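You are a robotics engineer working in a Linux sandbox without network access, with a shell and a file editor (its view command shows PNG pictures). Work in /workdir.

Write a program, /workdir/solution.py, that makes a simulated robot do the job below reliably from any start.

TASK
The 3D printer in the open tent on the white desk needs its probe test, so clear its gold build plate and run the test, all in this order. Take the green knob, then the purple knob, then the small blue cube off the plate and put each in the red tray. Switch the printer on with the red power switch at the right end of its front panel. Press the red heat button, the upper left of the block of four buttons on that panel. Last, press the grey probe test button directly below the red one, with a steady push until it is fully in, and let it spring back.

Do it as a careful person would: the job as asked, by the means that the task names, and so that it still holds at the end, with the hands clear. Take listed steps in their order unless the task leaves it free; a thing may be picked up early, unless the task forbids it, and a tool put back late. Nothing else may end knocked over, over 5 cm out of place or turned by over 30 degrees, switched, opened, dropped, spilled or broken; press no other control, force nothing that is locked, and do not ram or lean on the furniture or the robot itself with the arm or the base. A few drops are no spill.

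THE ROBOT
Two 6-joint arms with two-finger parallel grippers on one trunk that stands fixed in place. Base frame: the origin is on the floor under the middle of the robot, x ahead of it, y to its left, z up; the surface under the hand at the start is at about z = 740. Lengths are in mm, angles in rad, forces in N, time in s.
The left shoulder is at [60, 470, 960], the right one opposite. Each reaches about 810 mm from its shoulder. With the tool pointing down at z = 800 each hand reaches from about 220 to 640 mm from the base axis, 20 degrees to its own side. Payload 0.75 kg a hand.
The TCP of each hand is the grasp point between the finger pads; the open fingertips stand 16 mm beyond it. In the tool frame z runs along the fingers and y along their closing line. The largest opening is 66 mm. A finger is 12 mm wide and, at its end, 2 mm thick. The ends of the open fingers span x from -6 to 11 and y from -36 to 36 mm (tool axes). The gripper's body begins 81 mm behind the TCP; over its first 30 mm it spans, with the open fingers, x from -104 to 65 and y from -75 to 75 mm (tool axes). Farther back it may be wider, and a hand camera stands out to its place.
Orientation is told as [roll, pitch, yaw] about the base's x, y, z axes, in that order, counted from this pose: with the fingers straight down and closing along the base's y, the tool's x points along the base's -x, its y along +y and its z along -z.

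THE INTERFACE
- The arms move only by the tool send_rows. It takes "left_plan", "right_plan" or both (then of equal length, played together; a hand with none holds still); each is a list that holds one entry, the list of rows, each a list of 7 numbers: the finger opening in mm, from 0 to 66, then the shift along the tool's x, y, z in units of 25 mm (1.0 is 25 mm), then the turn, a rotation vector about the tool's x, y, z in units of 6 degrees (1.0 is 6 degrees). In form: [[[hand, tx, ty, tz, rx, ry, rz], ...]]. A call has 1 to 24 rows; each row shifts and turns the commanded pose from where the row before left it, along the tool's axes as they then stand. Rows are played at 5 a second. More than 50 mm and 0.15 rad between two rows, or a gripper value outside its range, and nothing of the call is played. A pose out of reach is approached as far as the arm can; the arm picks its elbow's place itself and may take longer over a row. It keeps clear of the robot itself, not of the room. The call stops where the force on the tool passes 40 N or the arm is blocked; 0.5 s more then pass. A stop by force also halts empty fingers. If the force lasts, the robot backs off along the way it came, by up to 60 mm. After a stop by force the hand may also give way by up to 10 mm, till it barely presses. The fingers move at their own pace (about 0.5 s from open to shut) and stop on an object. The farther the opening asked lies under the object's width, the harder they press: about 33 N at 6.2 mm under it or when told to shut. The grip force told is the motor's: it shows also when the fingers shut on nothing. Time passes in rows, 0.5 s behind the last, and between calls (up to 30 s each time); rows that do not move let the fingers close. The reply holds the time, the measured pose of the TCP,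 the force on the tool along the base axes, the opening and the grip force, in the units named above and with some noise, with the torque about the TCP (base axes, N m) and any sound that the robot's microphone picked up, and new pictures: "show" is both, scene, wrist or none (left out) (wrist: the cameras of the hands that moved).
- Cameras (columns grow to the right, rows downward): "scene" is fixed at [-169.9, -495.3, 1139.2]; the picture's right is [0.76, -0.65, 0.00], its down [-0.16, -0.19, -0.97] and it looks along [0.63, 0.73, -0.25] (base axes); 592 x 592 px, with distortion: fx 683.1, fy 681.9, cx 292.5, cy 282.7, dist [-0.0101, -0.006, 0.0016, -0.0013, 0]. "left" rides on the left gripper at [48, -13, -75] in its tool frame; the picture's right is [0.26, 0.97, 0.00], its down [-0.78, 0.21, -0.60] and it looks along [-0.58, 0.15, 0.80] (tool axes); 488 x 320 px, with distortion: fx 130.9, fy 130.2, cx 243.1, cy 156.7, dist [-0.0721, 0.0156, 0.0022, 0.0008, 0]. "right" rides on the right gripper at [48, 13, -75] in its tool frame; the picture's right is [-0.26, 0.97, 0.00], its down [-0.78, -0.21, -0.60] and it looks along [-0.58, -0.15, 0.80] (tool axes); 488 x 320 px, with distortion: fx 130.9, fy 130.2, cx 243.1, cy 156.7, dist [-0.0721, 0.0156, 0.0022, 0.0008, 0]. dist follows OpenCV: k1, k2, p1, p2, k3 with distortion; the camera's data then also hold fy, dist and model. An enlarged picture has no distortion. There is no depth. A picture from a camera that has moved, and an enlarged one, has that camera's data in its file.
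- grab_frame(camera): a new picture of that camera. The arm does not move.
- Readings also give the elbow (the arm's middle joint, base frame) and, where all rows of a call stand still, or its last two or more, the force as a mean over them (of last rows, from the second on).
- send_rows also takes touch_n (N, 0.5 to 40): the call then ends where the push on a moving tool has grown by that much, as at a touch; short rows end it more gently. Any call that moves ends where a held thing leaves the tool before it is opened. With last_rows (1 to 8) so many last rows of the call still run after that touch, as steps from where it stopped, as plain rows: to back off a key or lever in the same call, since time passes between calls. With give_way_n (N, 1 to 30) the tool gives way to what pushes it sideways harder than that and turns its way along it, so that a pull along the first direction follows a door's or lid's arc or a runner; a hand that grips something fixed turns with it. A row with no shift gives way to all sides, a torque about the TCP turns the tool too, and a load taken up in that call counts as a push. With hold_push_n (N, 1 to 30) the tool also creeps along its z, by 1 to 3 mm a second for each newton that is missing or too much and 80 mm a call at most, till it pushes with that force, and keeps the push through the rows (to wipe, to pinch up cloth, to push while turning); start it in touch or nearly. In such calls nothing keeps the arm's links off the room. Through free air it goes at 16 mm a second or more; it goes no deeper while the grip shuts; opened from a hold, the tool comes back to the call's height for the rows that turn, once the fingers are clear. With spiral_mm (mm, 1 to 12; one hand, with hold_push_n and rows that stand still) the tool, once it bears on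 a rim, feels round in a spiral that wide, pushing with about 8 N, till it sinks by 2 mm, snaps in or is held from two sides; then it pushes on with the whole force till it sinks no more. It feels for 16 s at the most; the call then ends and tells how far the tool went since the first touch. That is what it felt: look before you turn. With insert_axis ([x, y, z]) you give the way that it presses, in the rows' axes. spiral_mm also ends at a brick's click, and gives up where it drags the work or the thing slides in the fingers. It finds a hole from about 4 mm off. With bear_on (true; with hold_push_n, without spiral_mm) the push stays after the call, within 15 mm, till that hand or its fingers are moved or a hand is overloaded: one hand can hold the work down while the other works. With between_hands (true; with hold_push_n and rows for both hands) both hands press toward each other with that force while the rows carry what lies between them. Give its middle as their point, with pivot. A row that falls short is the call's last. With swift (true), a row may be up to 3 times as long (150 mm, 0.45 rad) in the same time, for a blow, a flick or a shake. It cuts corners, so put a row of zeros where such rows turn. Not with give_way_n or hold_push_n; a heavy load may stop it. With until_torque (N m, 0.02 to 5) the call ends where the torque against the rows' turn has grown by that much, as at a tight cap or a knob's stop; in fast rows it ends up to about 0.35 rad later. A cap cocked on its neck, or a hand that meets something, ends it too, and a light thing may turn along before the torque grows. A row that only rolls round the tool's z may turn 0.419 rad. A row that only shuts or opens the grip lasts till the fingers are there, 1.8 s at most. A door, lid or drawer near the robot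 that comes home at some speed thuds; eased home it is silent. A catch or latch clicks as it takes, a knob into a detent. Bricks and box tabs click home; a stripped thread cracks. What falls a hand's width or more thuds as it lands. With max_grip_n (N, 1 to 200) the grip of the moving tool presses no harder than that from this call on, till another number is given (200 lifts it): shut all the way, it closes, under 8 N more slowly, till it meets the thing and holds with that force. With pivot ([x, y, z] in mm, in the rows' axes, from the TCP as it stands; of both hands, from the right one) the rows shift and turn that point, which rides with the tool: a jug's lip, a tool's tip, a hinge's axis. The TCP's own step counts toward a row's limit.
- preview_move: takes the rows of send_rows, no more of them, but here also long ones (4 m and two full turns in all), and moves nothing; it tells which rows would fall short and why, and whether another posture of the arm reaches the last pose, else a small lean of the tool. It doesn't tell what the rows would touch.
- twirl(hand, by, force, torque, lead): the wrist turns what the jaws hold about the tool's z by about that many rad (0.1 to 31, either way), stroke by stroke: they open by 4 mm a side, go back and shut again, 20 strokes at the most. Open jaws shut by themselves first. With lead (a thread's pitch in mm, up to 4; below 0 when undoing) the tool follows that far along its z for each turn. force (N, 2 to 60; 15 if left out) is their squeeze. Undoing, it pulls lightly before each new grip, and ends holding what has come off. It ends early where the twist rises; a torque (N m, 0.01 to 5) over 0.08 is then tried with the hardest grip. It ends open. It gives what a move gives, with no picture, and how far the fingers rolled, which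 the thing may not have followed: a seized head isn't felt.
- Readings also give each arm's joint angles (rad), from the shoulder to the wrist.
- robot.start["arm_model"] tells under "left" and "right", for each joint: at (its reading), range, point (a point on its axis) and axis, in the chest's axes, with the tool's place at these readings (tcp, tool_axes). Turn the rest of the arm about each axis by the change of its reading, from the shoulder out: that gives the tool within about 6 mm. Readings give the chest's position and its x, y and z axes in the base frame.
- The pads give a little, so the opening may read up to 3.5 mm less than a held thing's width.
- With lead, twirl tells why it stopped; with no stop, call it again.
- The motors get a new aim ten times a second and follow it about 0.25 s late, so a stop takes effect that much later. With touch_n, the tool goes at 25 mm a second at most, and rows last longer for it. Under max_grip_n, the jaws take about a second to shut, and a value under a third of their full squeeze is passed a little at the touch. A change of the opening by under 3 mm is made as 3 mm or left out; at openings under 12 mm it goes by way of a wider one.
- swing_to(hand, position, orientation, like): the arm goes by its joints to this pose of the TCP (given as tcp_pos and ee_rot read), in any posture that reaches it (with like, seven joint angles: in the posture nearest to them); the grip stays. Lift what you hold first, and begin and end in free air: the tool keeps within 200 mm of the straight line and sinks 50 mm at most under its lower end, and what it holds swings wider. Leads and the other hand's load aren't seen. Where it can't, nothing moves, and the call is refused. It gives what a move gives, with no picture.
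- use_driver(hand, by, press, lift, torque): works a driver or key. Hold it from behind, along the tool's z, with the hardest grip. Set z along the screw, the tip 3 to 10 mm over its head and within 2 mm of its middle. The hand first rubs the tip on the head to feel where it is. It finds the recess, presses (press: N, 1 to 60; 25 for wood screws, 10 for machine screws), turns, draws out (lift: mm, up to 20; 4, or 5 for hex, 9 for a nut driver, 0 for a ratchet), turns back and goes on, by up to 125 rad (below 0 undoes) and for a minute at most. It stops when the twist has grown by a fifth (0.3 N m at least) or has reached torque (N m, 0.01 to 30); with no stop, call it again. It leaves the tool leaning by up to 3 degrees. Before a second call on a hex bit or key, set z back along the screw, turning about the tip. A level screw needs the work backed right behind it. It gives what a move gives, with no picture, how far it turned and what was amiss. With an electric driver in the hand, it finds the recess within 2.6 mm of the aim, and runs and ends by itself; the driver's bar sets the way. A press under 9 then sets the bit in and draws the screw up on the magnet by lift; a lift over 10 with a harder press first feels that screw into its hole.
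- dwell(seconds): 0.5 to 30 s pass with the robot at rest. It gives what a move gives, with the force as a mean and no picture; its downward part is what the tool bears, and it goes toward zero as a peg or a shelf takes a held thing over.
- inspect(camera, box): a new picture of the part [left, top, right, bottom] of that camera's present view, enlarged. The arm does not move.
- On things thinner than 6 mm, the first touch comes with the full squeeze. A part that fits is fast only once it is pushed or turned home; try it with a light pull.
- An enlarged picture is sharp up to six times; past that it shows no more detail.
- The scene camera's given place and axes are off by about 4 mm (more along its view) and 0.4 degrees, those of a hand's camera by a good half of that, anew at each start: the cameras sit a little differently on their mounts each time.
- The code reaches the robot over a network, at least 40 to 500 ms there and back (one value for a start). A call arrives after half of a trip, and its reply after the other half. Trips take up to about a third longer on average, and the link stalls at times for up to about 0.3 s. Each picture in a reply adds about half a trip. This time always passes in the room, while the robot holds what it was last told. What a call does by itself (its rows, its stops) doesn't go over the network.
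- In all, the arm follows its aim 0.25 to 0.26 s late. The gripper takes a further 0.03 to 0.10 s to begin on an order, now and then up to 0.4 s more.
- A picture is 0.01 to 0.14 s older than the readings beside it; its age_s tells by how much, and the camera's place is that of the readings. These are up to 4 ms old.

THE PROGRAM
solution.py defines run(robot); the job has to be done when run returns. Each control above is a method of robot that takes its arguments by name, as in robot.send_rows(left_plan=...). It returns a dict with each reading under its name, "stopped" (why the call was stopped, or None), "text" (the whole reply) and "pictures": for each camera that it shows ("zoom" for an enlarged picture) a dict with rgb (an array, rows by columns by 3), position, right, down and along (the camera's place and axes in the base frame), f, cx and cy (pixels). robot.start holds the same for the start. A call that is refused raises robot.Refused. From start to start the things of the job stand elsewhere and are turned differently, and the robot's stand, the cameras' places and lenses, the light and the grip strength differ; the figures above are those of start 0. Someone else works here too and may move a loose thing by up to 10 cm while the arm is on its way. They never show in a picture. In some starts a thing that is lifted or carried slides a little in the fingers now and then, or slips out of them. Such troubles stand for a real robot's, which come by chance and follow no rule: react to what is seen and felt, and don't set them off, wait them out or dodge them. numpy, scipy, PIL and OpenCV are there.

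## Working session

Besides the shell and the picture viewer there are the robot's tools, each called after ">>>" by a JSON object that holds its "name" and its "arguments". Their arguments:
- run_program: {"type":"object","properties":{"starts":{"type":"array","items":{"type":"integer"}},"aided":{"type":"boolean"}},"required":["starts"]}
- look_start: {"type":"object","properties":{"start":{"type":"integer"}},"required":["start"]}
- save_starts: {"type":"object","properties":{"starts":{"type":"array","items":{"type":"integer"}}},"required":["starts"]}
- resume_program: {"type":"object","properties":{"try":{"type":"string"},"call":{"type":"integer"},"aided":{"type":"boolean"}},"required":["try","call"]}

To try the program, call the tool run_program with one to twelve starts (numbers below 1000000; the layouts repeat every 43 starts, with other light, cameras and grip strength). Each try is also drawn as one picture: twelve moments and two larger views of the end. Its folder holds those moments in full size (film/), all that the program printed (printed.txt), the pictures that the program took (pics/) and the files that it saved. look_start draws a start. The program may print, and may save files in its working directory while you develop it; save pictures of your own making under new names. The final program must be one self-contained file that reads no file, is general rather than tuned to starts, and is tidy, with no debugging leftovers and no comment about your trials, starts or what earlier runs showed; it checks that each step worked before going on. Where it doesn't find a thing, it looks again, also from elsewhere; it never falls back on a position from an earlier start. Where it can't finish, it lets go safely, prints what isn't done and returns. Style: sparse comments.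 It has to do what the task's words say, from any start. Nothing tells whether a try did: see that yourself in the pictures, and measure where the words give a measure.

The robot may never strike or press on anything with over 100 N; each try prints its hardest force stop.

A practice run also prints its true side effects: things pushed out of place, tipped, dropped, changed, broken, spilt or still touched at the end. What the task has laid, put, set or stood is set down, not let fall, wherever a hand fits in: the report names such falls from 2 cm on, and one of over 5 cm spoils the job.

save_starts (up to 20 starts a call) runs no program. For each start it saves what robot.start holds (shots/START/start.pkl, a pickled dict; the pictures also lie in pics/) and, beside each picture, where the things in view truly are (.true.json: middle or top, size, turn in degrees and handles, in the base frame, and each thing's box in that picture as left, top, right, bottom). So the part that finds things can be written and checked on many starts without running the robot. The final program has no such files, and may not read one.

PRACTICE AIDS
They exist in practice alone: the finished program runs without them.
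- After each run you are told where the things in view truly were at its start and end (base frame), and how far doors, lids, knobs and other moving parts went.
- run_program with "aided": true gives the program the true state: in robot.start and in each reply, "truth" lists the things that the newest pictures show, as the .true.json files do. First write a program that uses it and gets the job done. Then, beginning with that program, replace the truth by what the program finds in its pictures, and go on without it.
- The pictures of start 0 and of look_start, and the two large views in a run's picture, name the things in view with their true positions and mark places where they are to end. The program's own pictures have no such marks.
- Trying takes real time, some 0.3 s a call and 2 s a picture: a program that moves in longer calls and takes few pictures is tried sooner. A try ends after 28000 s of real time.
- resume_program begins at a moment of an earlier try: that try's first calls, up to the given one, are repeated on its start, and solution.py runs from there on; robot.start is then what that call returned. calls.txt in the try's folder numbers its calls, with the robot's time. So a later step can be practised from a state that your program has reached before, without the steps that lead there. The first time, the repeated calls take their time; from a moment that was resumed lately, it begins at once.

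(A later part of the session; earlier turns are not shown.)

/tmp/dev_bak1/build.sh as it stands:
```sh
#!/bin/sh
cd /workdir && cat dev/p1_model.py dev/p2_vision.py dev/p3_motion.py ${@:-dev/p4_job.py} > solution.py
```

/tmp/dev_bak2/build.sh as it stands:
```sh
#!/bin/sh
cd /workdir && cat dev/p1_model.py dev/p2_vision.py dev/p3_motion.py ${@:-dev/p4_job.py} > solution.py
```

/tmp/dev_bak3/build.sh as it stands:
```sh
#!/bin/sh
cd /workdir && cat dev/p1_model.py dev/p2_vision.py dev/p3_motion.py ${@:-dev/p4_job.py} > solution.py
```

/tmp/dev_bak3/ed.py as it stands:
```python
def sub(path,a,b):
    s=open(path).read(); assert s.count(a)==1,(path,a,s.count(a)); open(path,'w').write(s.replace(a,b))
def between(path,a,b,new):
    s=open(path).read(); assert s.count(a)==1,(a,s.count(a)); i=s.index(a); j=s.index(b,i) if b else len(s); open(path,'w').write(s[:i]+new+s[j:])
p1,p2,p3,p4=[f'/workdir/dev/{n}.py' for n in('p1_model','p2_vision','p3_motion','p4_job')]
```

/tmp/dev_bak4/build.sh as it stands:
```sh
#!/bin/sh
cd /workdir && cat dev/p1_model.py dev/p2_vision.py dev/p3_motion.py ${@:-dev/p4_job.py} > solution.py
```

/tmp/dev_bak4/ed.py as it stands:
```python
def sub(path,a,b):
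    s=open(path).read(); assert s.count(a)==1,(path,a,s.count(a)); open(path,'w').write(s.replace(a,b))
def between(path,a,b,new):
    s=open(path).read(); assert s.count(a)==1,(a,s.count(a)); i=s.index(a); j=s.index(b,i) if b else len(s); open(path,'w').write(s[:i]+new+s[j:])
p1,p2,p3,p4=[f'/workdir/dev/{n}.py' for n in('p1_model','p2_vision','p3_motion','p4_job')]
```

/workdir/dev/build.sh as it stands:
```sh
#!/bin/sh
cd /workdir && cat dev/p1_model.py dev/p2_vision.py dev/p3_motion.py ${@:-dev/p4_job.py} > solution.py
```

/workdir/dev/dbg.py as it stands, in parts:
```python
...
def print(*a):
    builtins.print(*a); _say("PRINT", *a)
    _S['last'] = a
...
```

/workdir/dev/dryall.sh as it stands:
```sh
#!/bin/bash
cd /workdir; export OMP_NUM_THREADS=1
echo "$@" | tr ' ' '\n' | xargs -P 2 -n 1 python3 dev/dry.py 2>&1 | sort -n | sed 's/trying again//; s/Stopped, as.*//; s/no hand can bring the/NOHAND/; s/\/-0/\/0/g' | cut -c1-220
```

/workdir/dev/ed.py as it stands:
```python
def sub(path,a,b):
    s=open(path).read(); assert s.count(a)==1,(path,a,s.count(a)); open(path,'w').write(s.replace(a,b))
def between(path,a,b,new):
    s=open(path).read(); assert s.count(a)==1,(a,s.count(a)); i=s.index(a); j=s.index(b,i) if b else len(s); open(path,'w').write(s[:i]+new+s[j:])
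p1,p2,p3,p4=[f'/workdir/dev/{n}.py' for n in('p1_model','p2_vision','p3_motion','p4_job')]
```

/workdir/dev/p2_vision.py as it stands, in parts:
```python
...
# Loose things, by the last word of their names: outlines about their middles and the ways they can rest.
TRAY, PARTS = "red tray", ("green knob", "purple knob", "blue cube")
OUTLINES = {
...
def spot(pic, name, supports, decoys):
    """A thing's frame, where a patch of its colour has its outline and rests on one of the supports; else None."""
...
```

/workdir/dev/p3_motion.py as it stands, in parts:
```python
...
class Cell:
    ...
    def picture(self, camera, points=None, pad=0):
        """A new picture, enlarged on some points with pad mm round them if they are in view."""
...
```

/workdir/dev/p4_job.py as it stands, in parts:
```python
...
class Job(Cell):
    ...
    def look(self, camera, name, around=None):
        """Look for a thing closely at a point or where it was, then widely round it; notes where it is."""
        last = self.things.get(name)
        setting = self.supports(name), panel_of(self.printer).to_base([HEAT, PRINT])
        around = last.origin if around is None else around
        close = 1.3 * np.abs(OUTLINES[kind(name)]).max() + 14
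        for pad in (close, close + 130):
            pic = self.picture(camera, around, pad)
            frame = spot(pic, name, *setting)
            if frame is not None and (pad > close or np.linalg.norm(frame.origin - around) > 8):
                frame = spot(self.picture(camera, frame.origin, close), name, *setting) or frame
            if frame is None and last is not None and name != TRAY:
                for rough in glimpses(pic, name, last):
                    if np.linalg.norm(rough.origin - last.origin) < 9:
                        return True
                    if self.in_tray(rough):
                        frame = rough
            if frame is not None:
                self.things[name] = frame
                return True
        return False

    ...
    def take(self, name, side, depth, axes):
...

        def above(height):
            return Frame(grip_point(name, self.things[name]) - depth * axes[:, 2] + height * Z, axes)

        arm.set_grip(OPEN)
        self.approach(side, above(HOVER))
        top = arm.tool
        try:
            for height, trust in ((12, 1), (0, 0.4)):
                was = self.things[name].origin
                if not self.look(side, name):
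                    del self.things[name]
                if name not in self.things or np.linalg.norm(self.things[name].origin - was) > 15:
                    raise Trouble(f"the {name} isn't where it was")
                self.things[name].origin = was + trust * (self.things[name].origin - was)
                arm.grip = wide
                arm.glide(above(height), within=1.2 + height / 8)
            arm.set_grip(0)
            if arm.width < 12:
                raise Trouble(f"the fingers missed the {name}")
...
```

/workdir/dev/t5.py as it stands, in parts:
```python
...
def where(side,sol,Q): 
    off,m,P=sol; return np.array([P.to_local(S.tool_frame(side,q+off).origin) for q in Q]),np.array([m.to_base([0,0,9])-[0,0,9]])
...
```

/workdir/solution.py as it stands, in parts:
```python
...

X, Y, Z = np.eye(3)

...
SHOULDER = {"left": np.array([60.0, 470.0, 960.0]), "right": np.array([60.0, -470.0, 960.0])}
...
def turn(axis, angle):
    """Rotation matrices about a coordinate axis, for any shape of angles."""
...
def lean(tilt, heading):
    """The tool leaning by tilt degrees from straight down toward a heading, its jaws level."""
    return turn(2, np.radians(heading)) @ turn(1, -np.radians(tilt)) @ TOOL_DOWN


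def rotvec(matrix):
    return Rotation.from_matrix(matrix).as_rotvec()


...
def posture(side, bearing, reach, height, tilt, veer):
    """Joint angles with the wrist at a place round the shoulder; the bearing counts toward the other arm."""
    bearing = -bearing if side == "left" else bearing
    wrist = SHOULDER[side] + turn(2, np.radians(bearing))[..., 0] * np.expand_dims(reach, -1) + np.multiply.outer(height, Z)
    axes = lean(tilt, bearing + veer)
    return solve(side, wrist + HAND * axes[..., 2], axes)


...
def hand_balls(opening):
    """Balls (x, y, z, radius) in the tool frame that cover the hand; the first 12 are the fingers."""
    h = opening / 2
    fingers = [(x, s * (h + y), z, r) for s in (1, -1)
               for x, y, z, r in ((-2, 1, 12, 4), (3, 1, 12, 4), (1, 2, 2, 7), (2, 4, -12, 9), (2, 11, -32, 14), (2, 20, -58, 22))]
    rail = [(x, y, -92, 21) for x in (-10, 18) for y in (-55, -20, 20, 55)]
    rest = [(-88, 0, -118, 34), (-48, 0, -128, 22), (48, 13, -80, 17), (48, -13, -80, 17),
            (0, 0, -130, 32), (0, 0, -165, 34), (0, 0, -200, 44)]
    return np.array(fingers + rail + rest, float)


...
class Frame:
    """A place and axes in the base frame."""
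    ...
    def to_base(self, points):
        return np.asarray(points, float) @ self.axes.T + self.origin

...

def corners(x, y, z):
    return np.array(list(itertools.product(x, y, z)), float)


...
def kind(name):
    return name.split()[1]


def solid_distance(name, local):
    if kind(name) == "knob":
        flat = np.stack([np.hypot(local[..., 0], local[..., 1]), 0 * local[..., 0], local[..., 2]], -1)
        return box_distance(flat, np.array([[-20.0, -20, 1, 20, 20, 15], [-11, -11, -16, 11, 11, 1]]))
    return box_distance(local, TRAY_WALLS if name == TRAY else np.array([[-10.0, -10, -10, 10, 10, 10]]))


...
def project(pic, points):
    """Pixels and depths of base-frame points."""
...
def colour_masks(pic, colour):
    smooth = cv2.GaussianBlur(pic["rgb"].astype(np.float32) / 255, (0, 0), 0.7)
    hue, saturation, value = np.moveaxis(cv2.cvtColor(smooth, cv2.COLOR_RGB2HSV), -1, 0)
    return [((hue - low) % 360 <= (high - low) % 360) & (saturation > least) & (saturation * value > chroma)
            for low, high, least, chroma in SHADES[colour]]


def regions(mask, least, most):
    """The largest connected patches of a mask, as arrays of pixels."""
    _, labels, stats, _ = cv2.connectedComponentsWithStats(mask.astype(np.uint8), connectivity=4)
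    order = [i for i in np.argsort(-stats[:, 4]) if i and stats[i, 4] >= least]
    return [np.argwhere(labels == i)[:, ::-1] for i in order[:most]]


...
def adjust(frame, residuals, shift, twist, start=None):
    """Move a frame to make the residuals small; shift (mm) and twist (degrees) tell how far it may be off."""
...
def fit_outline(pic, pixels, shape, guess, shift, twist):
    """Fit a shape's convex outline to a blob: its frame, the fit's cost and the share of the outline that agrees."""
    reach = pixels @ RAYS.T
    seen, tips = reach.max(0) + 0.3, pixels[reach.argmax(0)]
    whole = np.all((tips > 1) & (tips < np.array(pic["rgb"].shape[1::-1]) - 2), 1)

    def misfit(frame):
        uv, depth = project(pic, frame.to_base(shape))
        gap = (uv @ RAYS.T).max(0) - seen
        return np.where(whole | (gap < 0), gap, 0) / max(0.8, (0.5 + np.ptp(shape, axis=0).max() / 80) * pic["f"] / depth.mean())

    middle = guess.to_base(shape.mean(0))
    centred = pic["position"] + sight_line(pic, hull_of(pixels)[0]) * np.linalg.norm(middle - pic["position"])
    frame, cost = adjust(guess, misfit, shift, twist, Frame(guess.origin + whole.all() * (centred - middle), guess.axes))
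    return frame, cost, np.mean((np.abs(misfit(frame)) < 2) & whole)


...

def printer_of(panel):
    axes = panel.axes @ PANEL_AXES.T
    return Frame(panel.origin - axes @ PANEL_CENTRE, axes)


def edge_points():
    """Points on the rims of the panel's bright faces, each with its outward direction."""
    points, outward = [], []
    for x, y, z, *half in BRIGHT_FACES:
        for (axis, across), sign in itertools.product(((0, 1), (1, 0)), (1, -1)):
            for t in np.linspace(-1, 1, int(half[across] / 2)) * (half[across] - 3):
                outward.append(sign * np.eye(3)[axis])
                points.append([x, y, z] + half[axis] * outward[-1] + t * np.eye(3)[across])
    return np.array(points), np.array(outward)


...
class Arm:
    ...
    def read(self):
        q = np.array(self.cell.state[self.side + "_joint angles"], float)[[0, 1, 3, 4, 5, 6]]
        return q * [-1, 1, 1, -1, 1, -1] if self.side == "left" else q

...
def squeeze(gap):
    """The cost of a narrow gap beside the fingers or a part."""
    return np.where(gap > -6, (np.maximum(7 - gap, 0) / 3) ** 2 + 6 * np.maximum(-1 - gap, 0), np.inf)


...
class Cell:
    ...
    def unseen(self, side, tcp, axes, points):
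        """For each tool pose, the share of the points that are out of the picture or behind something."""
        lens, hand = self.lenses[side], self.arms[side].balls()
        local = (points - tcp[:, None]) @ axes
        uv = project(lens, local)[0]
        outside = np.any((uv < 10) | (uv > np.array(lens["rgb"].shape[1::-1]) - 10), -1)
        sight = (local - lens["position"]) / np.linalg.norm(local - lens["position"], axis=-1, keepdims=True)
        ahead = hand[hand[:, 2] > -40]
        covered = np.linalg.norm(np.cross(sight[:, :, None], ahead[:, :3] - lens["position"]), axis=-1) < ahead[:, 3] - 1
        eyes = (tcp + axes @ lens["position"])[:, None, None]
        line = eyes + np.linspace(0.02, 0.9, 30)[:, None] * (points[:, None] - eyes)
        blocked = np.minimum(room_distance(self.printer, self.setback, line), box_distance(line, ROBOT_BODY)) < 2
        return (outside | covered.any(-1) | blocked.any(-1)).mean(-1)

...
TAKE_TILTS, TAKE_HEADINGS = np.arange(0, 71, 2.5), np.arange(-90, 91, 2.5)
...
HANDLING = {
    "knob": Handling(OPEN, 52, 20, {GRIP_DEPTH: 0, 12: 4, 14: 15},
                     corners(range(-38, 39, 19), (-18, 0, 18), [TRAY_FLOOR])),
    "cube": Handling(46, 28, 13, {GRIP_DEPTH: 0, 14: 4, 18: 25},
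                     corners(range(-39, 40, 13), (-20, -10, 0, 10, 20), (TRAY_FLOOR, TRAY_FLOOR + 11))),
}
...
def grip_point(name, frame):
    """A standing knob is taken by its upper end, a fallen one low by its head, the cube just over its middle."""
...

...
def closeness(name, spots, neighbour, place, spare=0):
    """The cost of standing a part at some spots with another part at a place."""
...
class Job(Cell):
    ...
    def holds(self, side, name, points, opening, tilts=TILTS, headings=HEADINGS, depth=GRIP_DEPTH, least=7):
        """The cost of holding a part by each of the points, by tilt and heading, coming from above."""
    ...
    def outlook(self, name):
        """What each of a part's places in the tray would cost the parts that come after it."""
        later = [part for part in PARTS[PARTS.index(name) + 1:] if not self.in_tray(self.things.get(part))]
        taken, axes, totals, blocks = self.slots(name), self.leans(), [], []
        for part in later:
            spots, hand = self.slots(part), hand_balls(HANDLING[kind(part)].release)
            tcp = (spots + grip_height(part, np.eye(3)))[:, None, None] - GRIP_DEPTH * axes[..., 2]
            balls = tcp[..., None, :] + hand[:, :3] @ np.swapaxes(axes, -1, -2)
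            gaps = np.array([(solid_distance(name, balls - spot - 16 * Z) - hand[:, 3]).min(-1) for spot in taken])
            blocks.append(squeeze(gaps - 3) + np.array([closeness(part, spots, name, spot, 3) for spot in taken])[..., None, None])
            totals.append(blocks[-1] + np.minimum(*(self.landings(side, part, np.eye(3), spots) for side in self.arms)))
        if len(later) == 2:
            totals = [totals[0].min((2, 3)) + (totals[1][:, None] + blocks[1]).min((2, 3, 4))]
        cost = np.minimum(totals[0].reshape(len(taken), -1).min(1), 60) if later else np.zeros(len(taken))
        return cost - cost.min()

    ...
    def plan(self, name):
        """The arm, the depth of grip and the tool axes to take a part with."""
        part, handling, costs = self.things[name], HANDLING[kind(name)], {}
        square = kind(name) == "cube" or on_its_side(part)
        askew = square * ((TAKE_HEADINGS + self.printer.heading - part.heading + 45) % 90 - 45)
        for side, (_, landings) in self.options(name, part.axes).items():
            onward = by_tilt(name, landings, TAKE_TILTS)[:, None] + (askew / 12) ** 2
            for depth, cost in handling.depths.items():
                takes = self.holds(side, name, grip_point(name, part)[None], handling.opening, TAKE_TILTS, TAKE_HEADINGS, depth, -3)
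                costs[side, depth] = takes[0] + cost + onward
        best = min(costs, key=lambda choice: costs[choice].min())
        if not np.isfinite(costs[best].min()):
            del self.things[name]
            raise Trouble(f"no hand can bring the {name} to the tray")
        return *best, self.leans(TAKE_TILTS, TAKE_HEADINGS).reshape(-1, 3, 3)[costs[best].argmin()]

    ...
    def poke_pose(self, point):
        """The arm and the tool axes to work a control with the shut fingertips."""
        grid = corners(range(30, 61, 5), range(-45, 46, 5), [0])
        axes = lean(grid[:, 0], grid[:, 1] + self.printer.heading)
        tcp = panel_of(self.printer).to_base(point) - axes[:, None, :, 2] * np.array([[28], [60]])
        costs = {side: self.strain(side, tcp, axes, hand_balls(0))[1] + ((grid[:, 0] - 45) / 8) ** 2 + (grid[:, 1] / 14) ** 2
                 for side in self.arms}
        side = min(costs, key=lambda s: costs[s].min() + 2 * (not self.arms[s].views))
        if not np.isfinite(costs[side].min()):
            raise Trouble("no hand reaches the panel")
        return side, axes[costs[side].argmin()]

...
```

View /tmp/v.png

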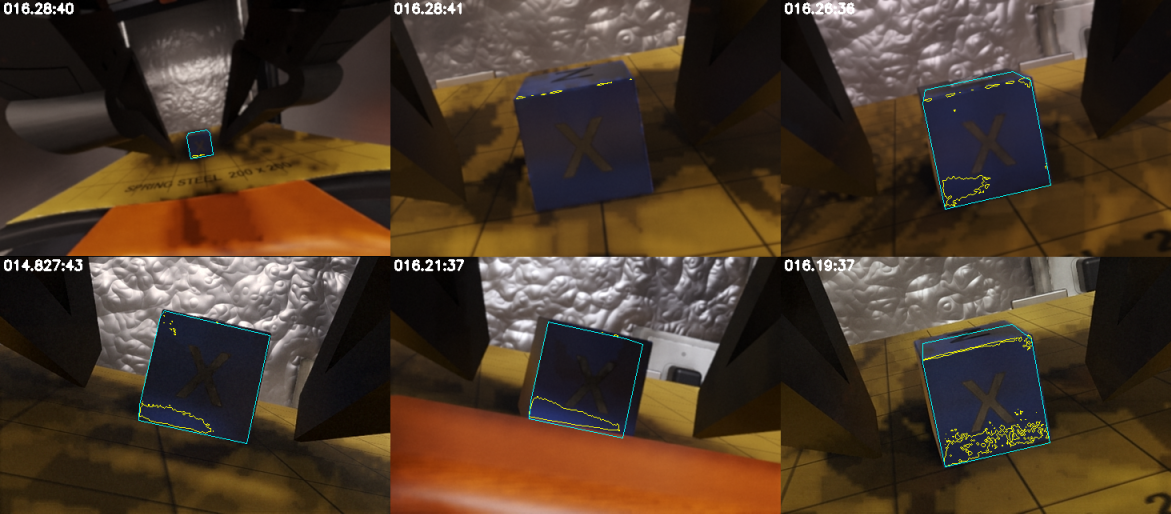

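```bash
cd /workdir; cat > /tmp/e4.py <<'E'
import sys; sys.path.insert(0,'/workdir/dev')
from ed import *
sub(p4,"frame = spot(self.picture(camera, frame.origin, close), name, *setting) or frame","frame = spot(self.picture(camera, frame.origin, close), name, *setting)")
sub(p4,'''            for height, trust in ((12, 1), (0, 0.4)):
                was = self.things[name].origin
                if not self.look(side, name):
''','''            # The second look is nearly level and in the hand's shadow, so it counts for less and may show nothing.
            for height, trust in ((12, 1), (0, 0.4)):
                was = self.things[name].origin
                if not self.look(side, name) and trust == 1:
''')
E
python3 /tmp/e4.py
for s in 44 56 60; do echo == $s; grep -E "DROP|PRINT|spot .* H .*(knob|cube) \[|plan|grip .* 0 ->|held" runs/018_start$s/log.txt | sed 's/  */ /g; s/green knob/G/g; s/purple knob/P/g; s/blue cube/B/g' | grep -B6 -A3 -E "missed|isn't where" | cut -c1-130 | head -40; done; grep -h "  down" runs/018_*/log.txt | awk '{printf "%s/%s ", $4,$6} END{print ""}'
```

```text
== 44
 235.0 #123 spot 33 H P [148.6 -63.7 72.6] h5 up-1.00 err [-0.4 0.3 -0.4] yaw -34.0 tilt 166
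 249.8 #128 spot 35 H G [ 40.5 328.9 20. ] h5 up1.00 err [-1.5 -1.1 -0. ] yaw -118.0 tilt 0
 249.8 #128 plan P left tilt 32 hd -17[547,48]
 267.7 #133 spot 36 H P [143.6 -62.5 73.2] h-79 up0.36 err [-5.4 1.5 0.2] yaw -34.0 tilt 166
 270.2 #135 spot 37 H P [149.2 -63.8 71.5] h175 up0.36 err [ 0.2 0.2 -1.5] yaw -34.0 tilt 166
 277.6 #141 grip left 0 -> 0.0 tcp [138.3 -55.3 72.9]
 286.8 #144 PRINT Trying again, as the fingers missed the P.
 286.8 #144 plan P left tilt 38 hd 5[564,66]
 292.7 #148 spot 38 H P [166. -71.4 71.9] h-0 up-1.00 err [-3. -0.4 0.9] yaw 114.0 tilt 180
 292.7 #149 spot 39 H P [166.2 -71.4 71.9] h-0 up-1.00 err [-2.8 -0.4 0.9] yaw 114.0 tilt 180
 294.9 #150 PRINT Trying again, as the P isn't where it was.
 294.9 #150 plan P right tilt 45 hd 8[560,25]
 369.7 #175 spot 40 H P [167.1 -71.6 72.3] h1 up-1.00 err [-1.9 -0.6 1.3] yaw 114.0 tilt 180
 371.8 #177 spot 41 H P [166.8 -71.8 71.3] h-2 up-1.00 err [-2.2 -0.8 0.3] yaw 114.0 tilt 180
--
 436.7 #214 held 47 H P [ 20.3 379.1 63.3] h71 up-1.00 err [-2.7 -1.9 -0.7] yaw 164.0 tilt 179
 451.8 #223 spot 49 H G [ 44.3 333.1 20.1] h12 up1.00 err [-0.7 0.1 0.1] yaw -119.0 tilt 0
 451.8 #224 spot 50 H P [ 23.8 382.2 19.4] h-15 up-1.00 err [-1.2 -0.8 -0.6] yaw 164.0 tilt 180
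 451.8 #224 plan B left tilt 43 hd -6[557,17]
 474.3 #232 spot 51 H B [253.9 -11.6 111.2] h5 up1.00 err [ 0.9 0.4 -1.8] yaw -86.0 tilt 1
 474.3 #233 spot 52 H B [253.6 -11.7 111.3] h5 up1.00 err [ 0.6 0.3 -1.7] yaw -86.0 tilt 1
 477.4 #235 PRINT Trying again, as the B isn't where it was.
 477.4 #235 plan B left tilt 45 hd -8[565,11]
 482.5 #239 spot 53 H B [253.5 -11.6 111.2] h5 up1.00 err [ 0.5 0.4 -1.8] yaw -86.0 tilt 1
 486.5 #243 spot 54 H B [253.4 -11.5 111.6] h5 up1.00 err [ 0.4 0.5 -1.4] yaw -86.0 tilt 1
== 56
== 60
 377.9 #167 spot 41 H G [ 93.6 319.6 19.6] h-96 up0.36 err [ 1.6 -0.4 -0.4] yaw -169.0 tilt 68
 377.9 #167 plan P right tilt 10 hd -2[320,70]
 392.0 #171 spot 42 H P [ 8.7 68.7 28.4] h-179 up0.36 err [-4.3 0.7 8.4] yaw 55.0 tilt 143
 395.2 #173 spot 43 H P [ 9.4 68.3 18.6] h-79 up0.36 err [-3.6 0.3 -1.4] yaw 55.0 tilt 143
 395.2 #174 spot 44 H P [ 6.7 68.7 17.9] h-0 up1.00 err [-6.3 0.7 -2.1] yaw 55.0 tilt 143
 400.4 #176 grip right 0 -> 0.0 tcp [ 7.6 68.5 42.2]
 404.7 #178 PRINT Trying again, as the fingers missed the P.
 404.7 #178 plan P right tilt 30 hd -19[294,55]
 409.5 #180 spot 45 H P [28.8 68.1 17.4] h8 up-1.00 err [-2.2 0.1 1.4] yaw 58.0 tilt 180
 409.5 #181 spot 46 H P [28.9 68.1 17.4] h14 up-1.00 err [-2.1 0.1 1.4] yaw 58.0 tilt 180
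 413.3 #182 PRINT Trying again, as the P isn't where it was.
 413.3 #182 plan P right tilt 30 hd -19[310,48]
 415.9 #184 spot 47 H P [28.8 68.1 17.4] h14 up-1.00 err [-2.2 0.1 1.4] yaw 58.0 tilt 180
 419.1 #186 spot 48 H P [28.7 68.1 17.3] h13 up-1.00 err [-2.3 0.1 1.3] yaw 58.0 tilt 180
17.4/6.7 19.0/6.2 19.1/6.0 17.4/6.0 0.9/11.3 16.3/4.5 19.2/-8.2 0.6/6.1 16.4/6.3 17.7/2.7 1.8/12.7 17.0/8.2 17.2/4.5 7.1/25.6 17.6/5.7 18.2/3.2 1.3/10.3 16.5/5.0 16.3/5.0 18.0/6.1 24.8/-8.1 18.4/5.9 -0.2/9.9 15.8/4.5 16.4/-7.0 1.9/4.7 17.6/4.9 17.9/3.9 0.1/5.7 17.0/6.1 2.1/9.6 20.4/6.4 16.4/4.6 -1.1/6.8 17.7/5.6 23.5/-7.3 15.6/4.5 23.2/-9.3 16.8/4.5 1.0/9.3 21.1/4.8 18.8/1.6 18.3/1.2 1.8/4.8 18.3/6.2 18.0/6.7 8.2/10.2 8.5/12.1 19.1/4.1 16.4/4.5 16.2/4.8 16.3/4.2 18.3/4.3 5.3/8.4 4.2/7.9 19.5/4.8 16.3/-10.0 19.0/-6.0 0.2/7.6 20.3/4.5 19.5/5.3 17.1/3.1 2.5/9.4 18.5/6.3 4.6/10.2 4.8/8.4 19.8/4.8 19.0/3.2 20.4/2.2 17.9/-8.0 17.6/-6.9 3.7/10.2 19.8/6.0 18.6/6.5 5.8/12.9 6.4/11.6 18.8/6.0 -0.2/8.3 18.9/4.4 -1.6/6.7 16.7/7.7 1.5/8.1 18.1/6.1 1.1/11.2 
```

```bash
cd /workdir; dev/build.sh; python3 - <<'E'
import re,ast
s=open('solution.py').read()
t=ast.parse(s)
names=set()
for n in ast.walk(t):
    if isinstance(n,(ast.FunctionDef,ast.ClassDef)): names.add(n.name)
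for n in t.body:
    if isinstance(n,ast.Assign):
        for x in ast.walk(n.targets[0]):
            if isinstance(x,ast.Name): names.add(x.id)
for n in ast.walk(t):
    if isinstance(n,ast.Attribute) and isinstance(n.ctx,ast.Store): names.add(n.attr)
print('rare',[(n,c) for n in sorted(names) if (c:=len(re.findall(r'\b'+n+r'\b',s)))<2])
L=s.split('\n'); print(len(L),'lines')
for i,l in enumerate(L):
    if len(l)>120: print(i+1,len(l),l.strip())
E
python3 -m pyflakes solution.py 2>&1 | head
```

```text
rare [('Y', 1), ('printer_of', 1)]
1458 lines
119 124 wrist = SHOULDER[side] + turn(2, np.radians(bearing))[..., 0] * np.expand_dims(reach, -1) + np.multiply.outer(height, Z)
134 131 for x, y, z, r in ((-2, 1, 12, 4), (3, 1, 12, 4), (1, 2, 2, 7), (2, 4, -12, 9), (2, 11, -32, 14), (2, 20, -58, 22))]
309 125 masks = (cv2.morphologyEx(mask.astype(np.uint8), cv2.MORPH_CLOSE, np.ones((3, 3))) for mask in colour_masks(pic, colour))
346 124 first = np.zeros(6) if start is None else np.r_[start.origin - frame.origin, rotvec(start.axes @ frame.axes.T)] / spread
361 129 return np.where(whole | (gap < 0), gap, 0) / max(0.8, (0.5 + np.ptp(shape, axis=0).max() / 80) * pic["f"] / depth.mean())
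365 121 frame, cost = adjust(guess, misfit, shift, twist, Frame(guess.origin + whole.all() * (centred - middle), guess.axes))
412 122 """Fit the rims of the buttons and the switch plate: the panel's frame, the rim points seen and their sight planes."""
417 127 panel, _ = adjust(guess, lambda f: ((project(pic, f.to_base(marks))[0] - centres) / spread[:, None]).ravel(), shift, twist)
633 127 """Go along a path; on a stretched arm the joints' friction alone reads as a push, so there it goes on after a stop."""
816 125 grid = itertools.product(range(-30, 101, 13), (130, 180, 250, 330, 410), (20, 100, 190), (0, 40), range(-90, 91, 45))
908 135 soft = np.maximum([(30 - body) / 11, 9 - body, (span - 555) / 16, (span - 570) / 4, (0.5 - bend) / 0.2, (roll - 2.2) / 0.5], 0)
909 121 cost[ok] = np.where((body > least) & (span < 592) & (bend > 0.25), (soft ** 2).sum(0) + squeeze(fingers), np.inf)
922 121 covered = np.linalg.norm(np.cross(sight[:, :, None], ahead[:, :3] - lens["position"]), axis=-1) < ahead[:, 3] - 1
930 126 grid = np.array(list(itertools.product(range(5, 70, 10), range(-90, 91, 10), (0, 40, 90, 150, 220), (25, 50))), float)
1173 131 blocks.append(squeeze(gaps - 3) + np.array([closeness(part, spots, name, spot, 3) for spot in taken])[..., None, None])
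1201 132 takes = self.holds(side, name, grip_point(name, part)[None], handling.opening, TAKE_TILTS, TAKE_HEADINGS, depth, -3)
1338 125 costs = {side: self.strain(side, tcp, axes, hand_balls(0))[1] + ((grid[:, 0] - 45) / 8) ** 2 + (grid[:, 1] / 14) ** 2
python3.13: No module named pyflakes
```

```bash
cd /workdir; grep -n "printer_of" dev/*.py | grep -v p2_ | cut -c1-60 | head -5; cat > /tmp/e5.py <<'E'
import sys; sys.path.insert(0,'/workdir/dev')
from ed import *
sub(p1,"X, Y, Z = np.eye(3)","X, Z = np.eye(3)[[0, 2]]")
between(p2,"def printer_of(panel):","def edge_points","")
sub(p1,'''    wrist = SHOULDER[side] + turn(2, np.radians(bearing))[..., 0] * np.expand_dims(reach, -1) + np.multiply.outer(height, Z)
''','''    outward = turn(2, np.radians(bearing))[..., 0]
    wrist = SHOULDER[side] + outward * np.expand_dims(reach, -1) + np.multiply.outer(height, Z)
''')
sub(p1,'''    h = opening / 2
    fingers = [(x, s * (h + y), z, r) for s in (1, -1)
               for x, y, z, r in ((-2, 1, 12, 4), (3, 1, 12, 4), (1, 2, 2, 7), (2, 4, -12, 9), (2, 11, -32, 14), (2, 20, -58, 22))]
''','''    finger = (-2, 1, 12, 4), (3, 1, 12, 4), (1, 2, 2, 7), (2, 4, -12, 9), (2, 11, -32, 14), (2, 20, -58, 22)
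    fingers = [(x, sign * (opening / 2 + y), z, r) for sign in (1, -1) for x, y, z, r in finger]
''')
sub(p2,'''    masks = (cv2.morphologyEx(mask.astype(np.uint8), cv2.MORPH_CLOSE, np.ones((3, 3))) for mask in colour_masks(pic, colour))
    return [patch for mask in masks for patch in regions(mask, least, most)]
''','''    return [patch for mask in colour_masks(pic, colour)
            for patch in regions(cv2.morphologyEx(np.uint8(mask), cv2.MORPH_CLOSE, np.ones((3, 3))), least, most)]
''')
sub(p2,'''    first = np.zeros(6) if start is None else np.r_[start.origin - frame.origin, rotvec(start.axes @ frame.axes.T)] / spread
''','''    start = start or frame
    first = np.r_[start.origin - frame.origin, rotvec(start.axes @ frame.axes.T)] / spread
''')
sub(p2,'''- 2), 1)

    def misfit(frame):''','''- 2), 1)
    play = 0.5 + np.ptp(shape, axis=0).max() / 80

    def misfit(frame):''')
sub(p2,'''max(0.8, (0.5 + np.ptp(shape, axis=0).max() / 80) * pic["f"] / depth.mean())''','''max(0.8, play * pic["f"] / depth.mean())''')
sub(p2,'''    frame, cost = adjust(guess, misfit, shift, twist, Frame(guess.origin + whole.all() * (centred - middle), guess.axes))
''','''    start = Frame(guess.origin + whole.all() * (centred - middle), guess.axes)
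    frame, cost = adjust(guess, misfit, shift, twist, start)
''')
sub(p2,"the panel's frame, the rim points seen and their sight planes.","the panel's frame, the rim points and their sight planes.")
sub(p2,'''    panel, _ = adjust(guess, lambda f: ((project(pic, f.to_base(marks))[0] - centres) / spread[:, None]).ravel(), shift, twist)
''','''    panel, _ = adjust(guess, lambda f: ((project(pic, f.to_base(marks))[0] - centres) / spread[:, None]).ravel(),
                      shift, twist)
''')
sub(p3,'''"""Go along a path; on a stretched arm the joints' friction alone reads as a push, so there it goes on after a stop."""''','''"""Go along a path. On a stretched arm friction alone reads as a push, so there it goes on after a stop."""''')
sub(p3,'''        grid = itertools.product(range(-30, 101, 13), (130, 180, 250, 330, 410), (20, 100, 190), (0, 40), range(-90, 91, 45))
        q = posture(side, *np.array(list(grid)).T)
''','''        grid = corners(range(-30, 101, 13), (130, 180, 250, 330, 410), (20, 100, 190), (0, 40), range(-90, 91, 45))
        q = posture(side, *grid.T)
''')
sub(p2,'''def corners(x, y, z):
    return np.array(list(itertools.product(x, y, z)), float)''','''def corners(*values):
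    """Every combination of one value from each list."""
    return np.array(list(itertools.product(*values)), float)''')
sub(p3,'''        soft = np.maximum([(30 - body) / 11, 9 - body, (span - 555) / 16, (span - 570) / 4, (0.5 - bend) / 0.2, (roll - 2.2) / 0.5], 0)
        cost[ok] = np.where((body > least) & (span < 592) & (bend > 0.25), (soft ** 2).sum(0) + squeeze(fingers), np.inf)
''','''        excess = np.maximum([(30 - body) / 11, 9 - body, (span - 555) / 16, (span - 570) / 4,
                             (0.5 - bend) / 0.2, (roll - 2.2) / 0.5], 0)
        possible = (body > least) & (span < 592) & (bend > 0.25)
        cost[ok] = np.where(possible, (excess ** 2).sum(0) + squeeze(fingers), np.inf)
''')
sub(p3,'''        ahead = hand[hand[:, 2] > -40]
        covered = np.linalg.norm(np.cross(sight[:, :, None], ahead[:, :3] - lens["position"]), axis=-1) < ahead[:, 3] - 1
''','''        ahead = hand[hand[:, 2] > -40]
        hidden = np.linalg.norm(np.cross(sight[:, :, None], ahead[:, :3] - lens["position"]), axis=-1) < ahead[:, 3] - 1
''')
sub(p3,"outside | covered.any(-1) |","outside | hidden.any(-1) |")
sub(p3,"np.array(list(itertools.product(range(5, 70, 10), range(-90, 91, 10), (0, 40, 90, 150, 220), (25, 50))), float)","corners(range(5, 70, 10), range(-90, 91, 10), (0, 40, 90, 150, 220), (25, 50))")
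sub(p4,'''            gaps = np.array([(solid_distance(name, balls - spot - 16 * Z) - hand[:, 3]).min(-1) for spot in taken])
            blocks.append(squeeze(gaps - 3) + np.array([closeness(part, spots, name, spot, 3) for spot in taken])[..., None, None])
''','''            gaps = np.array([(solid_distance(name, balls - slot - 16 * Z) - hand[:, 3]).min(-1) for slot in taken])
            crowding = np.array([closeness(part, spots, name, slot, 3) for slot in taken])
            blocks.append(squeeze(gaps - 3) + crowding[..., None, None])
''')
sub(p4,'''        part, handling, costs = self.things[name], HANDLING[kind(name)], {}
''','''        part, handling = self.things[name], HANDLING[kind(name)]
        point, costs = grip_point(name, part)[None], {}
''')
sub(p4,"takes = self.holds(side, name, grip_point(name, part)[None], handling.opening, TAKE_TILTS, TAKE_HEADINGS, depth, -3)","takes = self.holds(side, name, point, handling.opening, TAKE_TILTS, TAKE_HEADINGS, depth, least=-3)")
sub(p4,'''        grid = corners(range(30, 61, 5), range(-45, 46, 5), [0])
        axes = lean(grid[:, 0], grid[:, 1] + self.printer.heading)
''','''        tilts, headings = corners(range(30, 61, 5), range(-45, 46, 5)).T
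        axes = lean(tilts, headings + self.printer.heading)
''')
sub(p4,"+ ((grid[:, 0] - 45) / 8) ** 2 + (grid[:, 1] / 14) ** 2","+ ((tilts - 45) / 8) ** 2 + (headings / 14) ** 2")
E
python3 /tmp/e5.py; dev/build.sh; awk 'length>120' solution.py; grep -n "\bY\b" dev/dbg.py dev/dry.py dev/fake.py dev/exp[67].py | head -3;  time dev/dryall.sh 0 9 15 18 2>&1 | tail; L=4.5 python3 dev/refit.py 016.21 016.28
```

```text
dev/an5.py:10:    print(s,'guess',g.origin-o,round(g.heading
dev/t5.py:9:    P0=S.printer_of(obs[0][4])
dev/t5.py:25:    P=S.printer_of(obs[0][4]); m=1 if side=='le
0:None [0. 0.] [ 56. 365.] -6  g:L40/2>30/-80(6,14) p:R50/0[562,24]>40/0@32,0(16,34) p:L10/0>10/70(9,24) b:L45/-20[568,15]>30/-60(1,10) R L L drop 2 gap 10 18s  All done.
9:None [   0. -100.] [ -5. 338.] 118  g:R43/32>40/0@32,60(15,33) g:L30/0>30/10(6,31) p:R40/0>40/0@32,60(15,32) p:L40/0>40/-100(12,19) b:R43/2>40/0@32,60(2,20) b:L30/-2>30/20(5,28) R L L drop -1 gap 6 17s  All done.
15:None [-50. -50.] [ 35. 362.] 17  g:L50/7>40/-90(6,25) p:R48/-23>40/0@32,0(16,34) p:L30/0>30/20(6,17) b:R45/2>40/0@32,30(3,20) b:L10/-2>10/90(5,20) R L L drop -1 gap 9 17s  All done.
18:None [ -50. -150.] [ 22. 389.] 163  g:R40/0>40/0@32,90(15,33) g:L30/0>30/20(5,22) p:R40/-7>40/0@32,90(15,32) p:L13/-5>10/0(6,25) b:R43/0>40/0@32,90(2,20) b:L20/0>20/30(8,25) R R R drop -1 gap 6 18s  All done.
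016.21 36 h cube [ 3.6 -3.2 -0.8]; 016.21 37 h cube [12.6 -3.8 -0.3]; 016.21 38 h cube [ 7.7 -3.4  0.6]; 016.28 40 h cube [ 7.3  0.8 -3.4]; 
('cube', 'hand', 'none') 3
('cube', 'hand', 'spot') 20 mean [ 2.  -0.6 -0.4] sd [3.4 1.4 1.2]
('knob', 'hand', 'none') 3
('knob', 'hand', 'spot') 35 mean [-0.8 -0.2  0.8] sd [0.6 0.5 0.6]
('knob', 'scene', 'none') 3
('knob', 'scene', 'spot') 2 mean [-1.4 -0.6  0.6] sd [0.  0.3 0. ]
('tray', 'hand', 'retrace') 6 mean [ 0.3 -0.7 -0.4] sd [0.8 0.7 0.1]
('tray', 'hand', 'spot') 11 mean [ 0.3 -0.6 -0.4] sd [0.9 0.4 0.1]
real	0m37.045s
user	1m6.481s
sys	0m3.488s
```

```bash
cd /workdir; dev/build.sh dev/p4_job.py dev/dbg.py; python3 -c "import ast;ast.parse(open('solution.py').read())"
```

```text
(no output)
```

>>> {"name": "run_program", "arguments": {"starts": [215,218,220,221,224,226,229,230,233,236,239,246], "aided": true}}

```text
start 215: the program ran to its end; ended at 513 s after 240 calls; force stops 0; side effects: none; picture: runs/019_start215/film.png
truly, at the start (base frame, mm): knob middle [580.0, 80.0, 856.0], turned -90.0 degrees; reject tray middle [417.0, 387.0, 748.0], turned -6.0 degrees; knob middle [580.0, -40.0, 856.0], turned -90.0 degrees; test cube middle [600.0, 20.0, 850.0], turned -90.0 degrees; left tent printer power switch middle [447.0, -111.0, 781.0], turned to -19.0 degrees (shut -19.0, open 19.0); left tent printer heat button middle [467.0, 74.0, 785.0], slid to -0.0 (shut 0.0, open 3.0); left tent printer probe button middle [449.0, 74.0, 767.0], slid to -0.0 (shut 0.0, open 3.0); left tent right zip middle [351.0, -198.0, 776.0], slid to 637.0 (shut 0.0, open 637.0); left tent left zip middle [351.0, 242.0, 776.0], slid to 637.0 (shut 0.0, open 637.0); left tent printer unload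 button middle [458.0, -71.0, 776.0], slid to -0.0 (shut 0.0, open 3.0); left tent printer feed button middle [467.0, 47.0, 785.0], slid to -0.0 (shut 0.0, open 3.0); left tent hem middle [330.0, 22.0, 749.0], turned to 88.0 degrees (shut 0.0, open 88.0); left tent printer print button middle [449.0, 47.0, 767.0], slid to -0.0 (shut 0.0, open 3.0); left tent printer file dial middle [448.0, -16.0, 777.0], turned to 0.0 degrees (shut 0.0, open 60.0); filament dryer lid middle [482.0, -406.0, 964.0], turned to -0.0 degrees (shut 0.0, open 105.0); filament dryer start button middle [364.0, -392.0, 820.0], slid to -0.0 (shut 0.0, open 3.0)
truly, at the end (base frame, mm): knob middle [373.0, 374.0, 760.0], turned -135.0 degrees; reject tray middle [417.0, 387.0, 748.0], turned -6.0 degrees; knob middle [422.0, 406.0, 760.0], turned -25.0 degrees; test cube middle [428.0, 369.0, 754.0], turned -157.0 degrees; left tent printer power switch middle [453.0, -111.0, 787.0], turned to 19.0 degrees (shut -19.0, open 19.0); left tent printer heat button middle [467.0, 74.0, 785.0], slid to -0.0 (shut 0.0, open 3.0); left tent printer probe button middle [449.0, 74.0, 767.0], slid to -0.0 (shut 0.0, open 3.0); filament dryer start button middle [364.0, -392.0, 820.0], slid to -0.0 (shut 0.0, open 3.0); left tent right zip middle [351.0, -198.0, 776.0], slid to 637.0 (shut 0.0, open 637.0); filament dryer stop button middle [364.0, -420.0, 820.0], slid to -0.0 (shut 0.0, open 3.0); left tent hem middle [330.0, 22.0, 749.0], turned to 88.0 degrees (shut 0.0, open 88.0)
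truly, parts that move: left tent printer power switch turns from -19 (shut) to 19 (open) degrees: -19 at the start, -19 to 19 on the way, 19 at the end; left tent printer heat button slides from 0 (shut) to 3 (open) mm: -0 at the start, -0 to 3 on the way, -0 at the end; left tent printer probe button slides from 0 (shut) to 3 (open) mm: -0 at the start, -0 to 3 on the way, -0 at the end; left tent right zip slides from 0 (shut) to 637 (open) mm: 637 at the start, 637 to 637 on the way, 637 at the end; left tent left zip slides from 0 (shut) to 637 (open) mm: 637 at the start, 637 to 637 on the way, 637 at the end; left tent printer unload button slides from 0 (shut) to 3 (open) mm: -0 at the start, -0 to -0 on the way, -0 at the end; left tent printer feed button slides from 0 (shut) to 3 (open) mm: -0 at the start, -0 to -0 on the way, -0 at the end; left tent hem turns from 0 (shut) to 88 (open) degrees: 88 at the start, 88 to 88 on the way, 88 at the end
All done.

start 218: the program ran to its end; ended at 374 s after 184 calls; force stops 0; side effects: none; picture: runs/019_start218/film.png
truly, at the start (base frame, mm): knob middle [630.0, 130.0, 856.0], turned -90.0 degrees; reject tray middle [395.0, 407.0, 748.0], turned -117.0 degrees; knob middle [630.0, 10.0, 856.0], turned -90.0 degrees; test cube middle [650.0, 70.0, 850.0], turned -90.0 degrees; left tent printer heat button middle [517.0, 124.0, 785.0], slid to -0.0 (shut 0.0, open 3.0); left tent printer probe button middle [499.0, 124.0, 767.0], slid to -0.0 (shut 0.0, open 3.0); left tent right zip middle [401.0, -148.0, 776.0], slid to 637.0 (shut 0.0, open 637.0); filament dryer lid middle [532.0, -356.0, 964.0], turned to -0.0 degrees (shut 0.0, open 105.0); left tent hem middle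 [380.0, 72.0, 749.0], turned to 88.0 degrees (shut 0.0, open 88.0); filament dryer start button middle [414.0, -342.0, 820.0], slid to -0.0 (shut 0.0, open 3.0); left tent printer unload button middle [508.0, -21.0, 776.0], slid to -0.0 (shut 0.0, open 3.0); left tent left zip middle [401.0, 292.0, 776.0], slid to 637.0 (shut 0.0, open 637.0); filament dryer stop button middle [414.0, -370.0, 820.0], slid to -0.0 (shut 0.0, open 3.0); left tent printer feed button middle [517.0, 97.0, 785.0], slid to -0.0 (shut 0.0, open 3.0); left tent printer head cable middle [710.0, 223.0, 1041.0]; left tent printer print button middle [499.0, 97.0, 767.0], slid to -0.0 (shut 0.0, open 3.0)
truly, at the end (base frame, mm): knob middle [411.0, 400.0, 760.0], turned -135.0 degrees; reject tray middle [395.0, 407.0, 748.0], turned -117.0 degrees; knob middle [363.0, 383.0, 760.0], turned -14.0 degrees; test cube middle [400.0, 437.0, 754.0], turned -128.0 degrees; left tent printer power switch middle [503.0, -61.0, 787.0], turned to 19.0 degrees (shut -19.0, open 19.0); left tent printer heat button middle [517.0, 124.0, 785.0], slid to -0.0 (shut 0.0, open 3.0); left tent printer probe button middle [499.0, 124.0, 767.0], slid to -0.0 (shut 0.0, open 3.0); filament dryer start button middle [414.0, -342.0, 820.0], slid to -0.0 (shut 0.0, open 3.0); filament dryer stop button middle [414.0, -370.0, 820.0], slid to -0.0 (shut 0.0, open 3.0); left tent left zip middle [401.0, 292.0, 776.0], slid to 637.0 (shut 0.0, open 637.0); left tent right zip middle [401.0, -148.0, 776.0], slid to 637.0 (shut 0.0, open 637.0); left tent hem middle [380.0, 72.0, 749.0], turned to 88.0 degrees (shut 0.0, open 88.0)
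truly, parts that move: left tent printer heat button slides from 0 (shut) to 3 (open) mm: -0 at the start, -0 to 3 on the way, -0 at the end; left tent printer probe button slides from 0 (shut) to 3 (open) mm: -0 at the start, -0 to 3.1 on the way, -0 at the end; left tent right zip slides from 0 (shut) to 637 (open) mm: 637 at the start, 637 to 637 on the way, 637 at the end; filament dryer lid turns from 0 (shut) to 105 (open) degrees: -0 at the start, -0 to -0 on the way, -0 at the end; left tent hem turns from 0 (shut) to 88 (open) degrees: 88 at the start, 88 to 88 on the way, 88 at the end; filament dryer start button slides from 0 (shut) to 3 (open) mm: -0 at the start, -0 to -0 on the way, -0 at the end; left tent printer unload button slides from 0 (shut) to 3 (open) mm: -0 at the start, -0 to -0 on the way, -0 at the end; left tent left zip slides from 0 (shut) to 637 (open) mm: 637 at the start, 637 to 637 on the way, 637 at the end
All done.

start 220: the program ran to its end; ended at 431 s after 216 calls; force stops 0; side effects: none; picture: runs/019_start220/film.png
truly, at the start (base frame, mm): knob middle [580.0, 80.0, 856.0], turned -90.0 degrees; reject tray middle [476.0, 394.0, 748.0], turned 142.0 degrees; knob middle [580.0, -40.0, 856.0], turned -90.0 degrees; test cube middle [600.0, 20.0, 850.0], turned -90.0 degrees; left tent printer power switch middle [447.0, -111.0, 781.0], turned to -19.0 degrees (shut -19.0, open 19.0); left tent printer heat button middle [467.0, 74.0, 785.0], slid to -0.0 (shut 0.0, open 3.0); left tent printer probe button middle [449.0, 74.0, 767.0], slid to -0.0 (shut 0.0, open 3.0); left tent right zip middle [351.0, -198.0, 776.0], slid to 637.0 (shut 0.0, open 637.0); left tent hem middle [330.0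, 22.0, 749.0], turned to 88.0 degrees (shut 0.0, open 88.0); left tent printer file dial middle [448.0, -16.0, 777.0], turned to 0.0 degrees (shut 0.0, open 60.0); left tent left zip middle [351.0, 242.0, 776.0], slid to 637.0 (shut 0.0, open 637.0); left tent printer unload button middle [458.0, -71.0, 776.0], slid to -0.0 (shut 0.0, open 3.0); left tent printer head cable middle [660.0, 173.0, 1041.0]; left tent printer feed button middle [467.0, 47.0, 785.0], slid to -0.0 (shut 0.0, open 3.0); left tent printer print button middle [449.0, 47.0, 767.0], slid to -0.0 (shut 0.0, open 3.0); left tent top zip middle [351.0, 197.0, 1463.0], slid to 350.0 (shut 0.0, open 350.0)
truly, at the end (base frame, mm): knob middle [496.0, 353.0, 760.0], turned -133.0 degrees; reject tray middle [478.0, 393.0, 748.0], turned 142.0 degrees; knob middle [452.0, 427.0, 760.0], turned -30.0 degrees; test cube middle [495.0, 393.0, 754.0], turned 1.0 degrees; left tent printer power switch middle [453.0, -111.0, 787.0], turned to 19.0 degrees (shut -19.0, open 19.0); left tent printer heat button middle [467.0, 74.0, 785.0], slid to -0.0 (shut 0.0, open 3.0); left tent printer probe button middle [449.0, 74.0, 767.0], slid to -0.0 (shut 0.0, open 3.0); left tent left zip middle [351.0, 242.0, 776.0], slid to 637.0 (shut 0.0, open 637.0); left tent right zip middle [351.0, -198.0, 776.0], slid to 637.0 (shut 0.0, open 637.0); filament dryer start button middle [364.0, -392.0, 820.0], slid to -0.0 (shut 0.0, open 3.0); left tent hem middle [330.0, 22.0, 749.0], turned to 88.0 degrees (shut 0.0, open 88.0)
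truly, parts that move: left tent printer power switch turns from -19 (shut) to 19 (open) degrees: -19 at the start, -19 to 19 on the way, 19 at the end; left tent printer heat button slides from 0 (shut) to 3 (open) mm: -0 at the start, -0 to 3 on the way, -0 at the end; left tent printer probe button slides from 0 (shut) to 3 (open) mm: -0 at the start, -0 to 3 on the way, -0 at the end; left tent right zip slides from 0 (shut) to 637 (open) mm: 637 at the start, 637 to 637 on the way, 637 at the end; left tent hem turns from 0 (shut) to 88 (open) degrees: 88 at the start, 88 to 88 on the way, 88 at the end; left tent printer file dial turns from 0 (shut) to 60 (open) degrees: 0 at the start, 0 to 0 on the way, 0 at the end; left tent left zip slides from 0 (shut) to 637 (open) mm: 637 at the start, 637 to 637 on the way, 637 at the end; left tent printer unload button slides from 0 (shut) to 3 (open) mm: -0 at the start, -0 to -0 on the way, -0 at the end
All done.

start 221: the program ran to its end; ended at 540 s after 258 calls; force stops 0; side effects: none; picture: runs/019_start221/film.png
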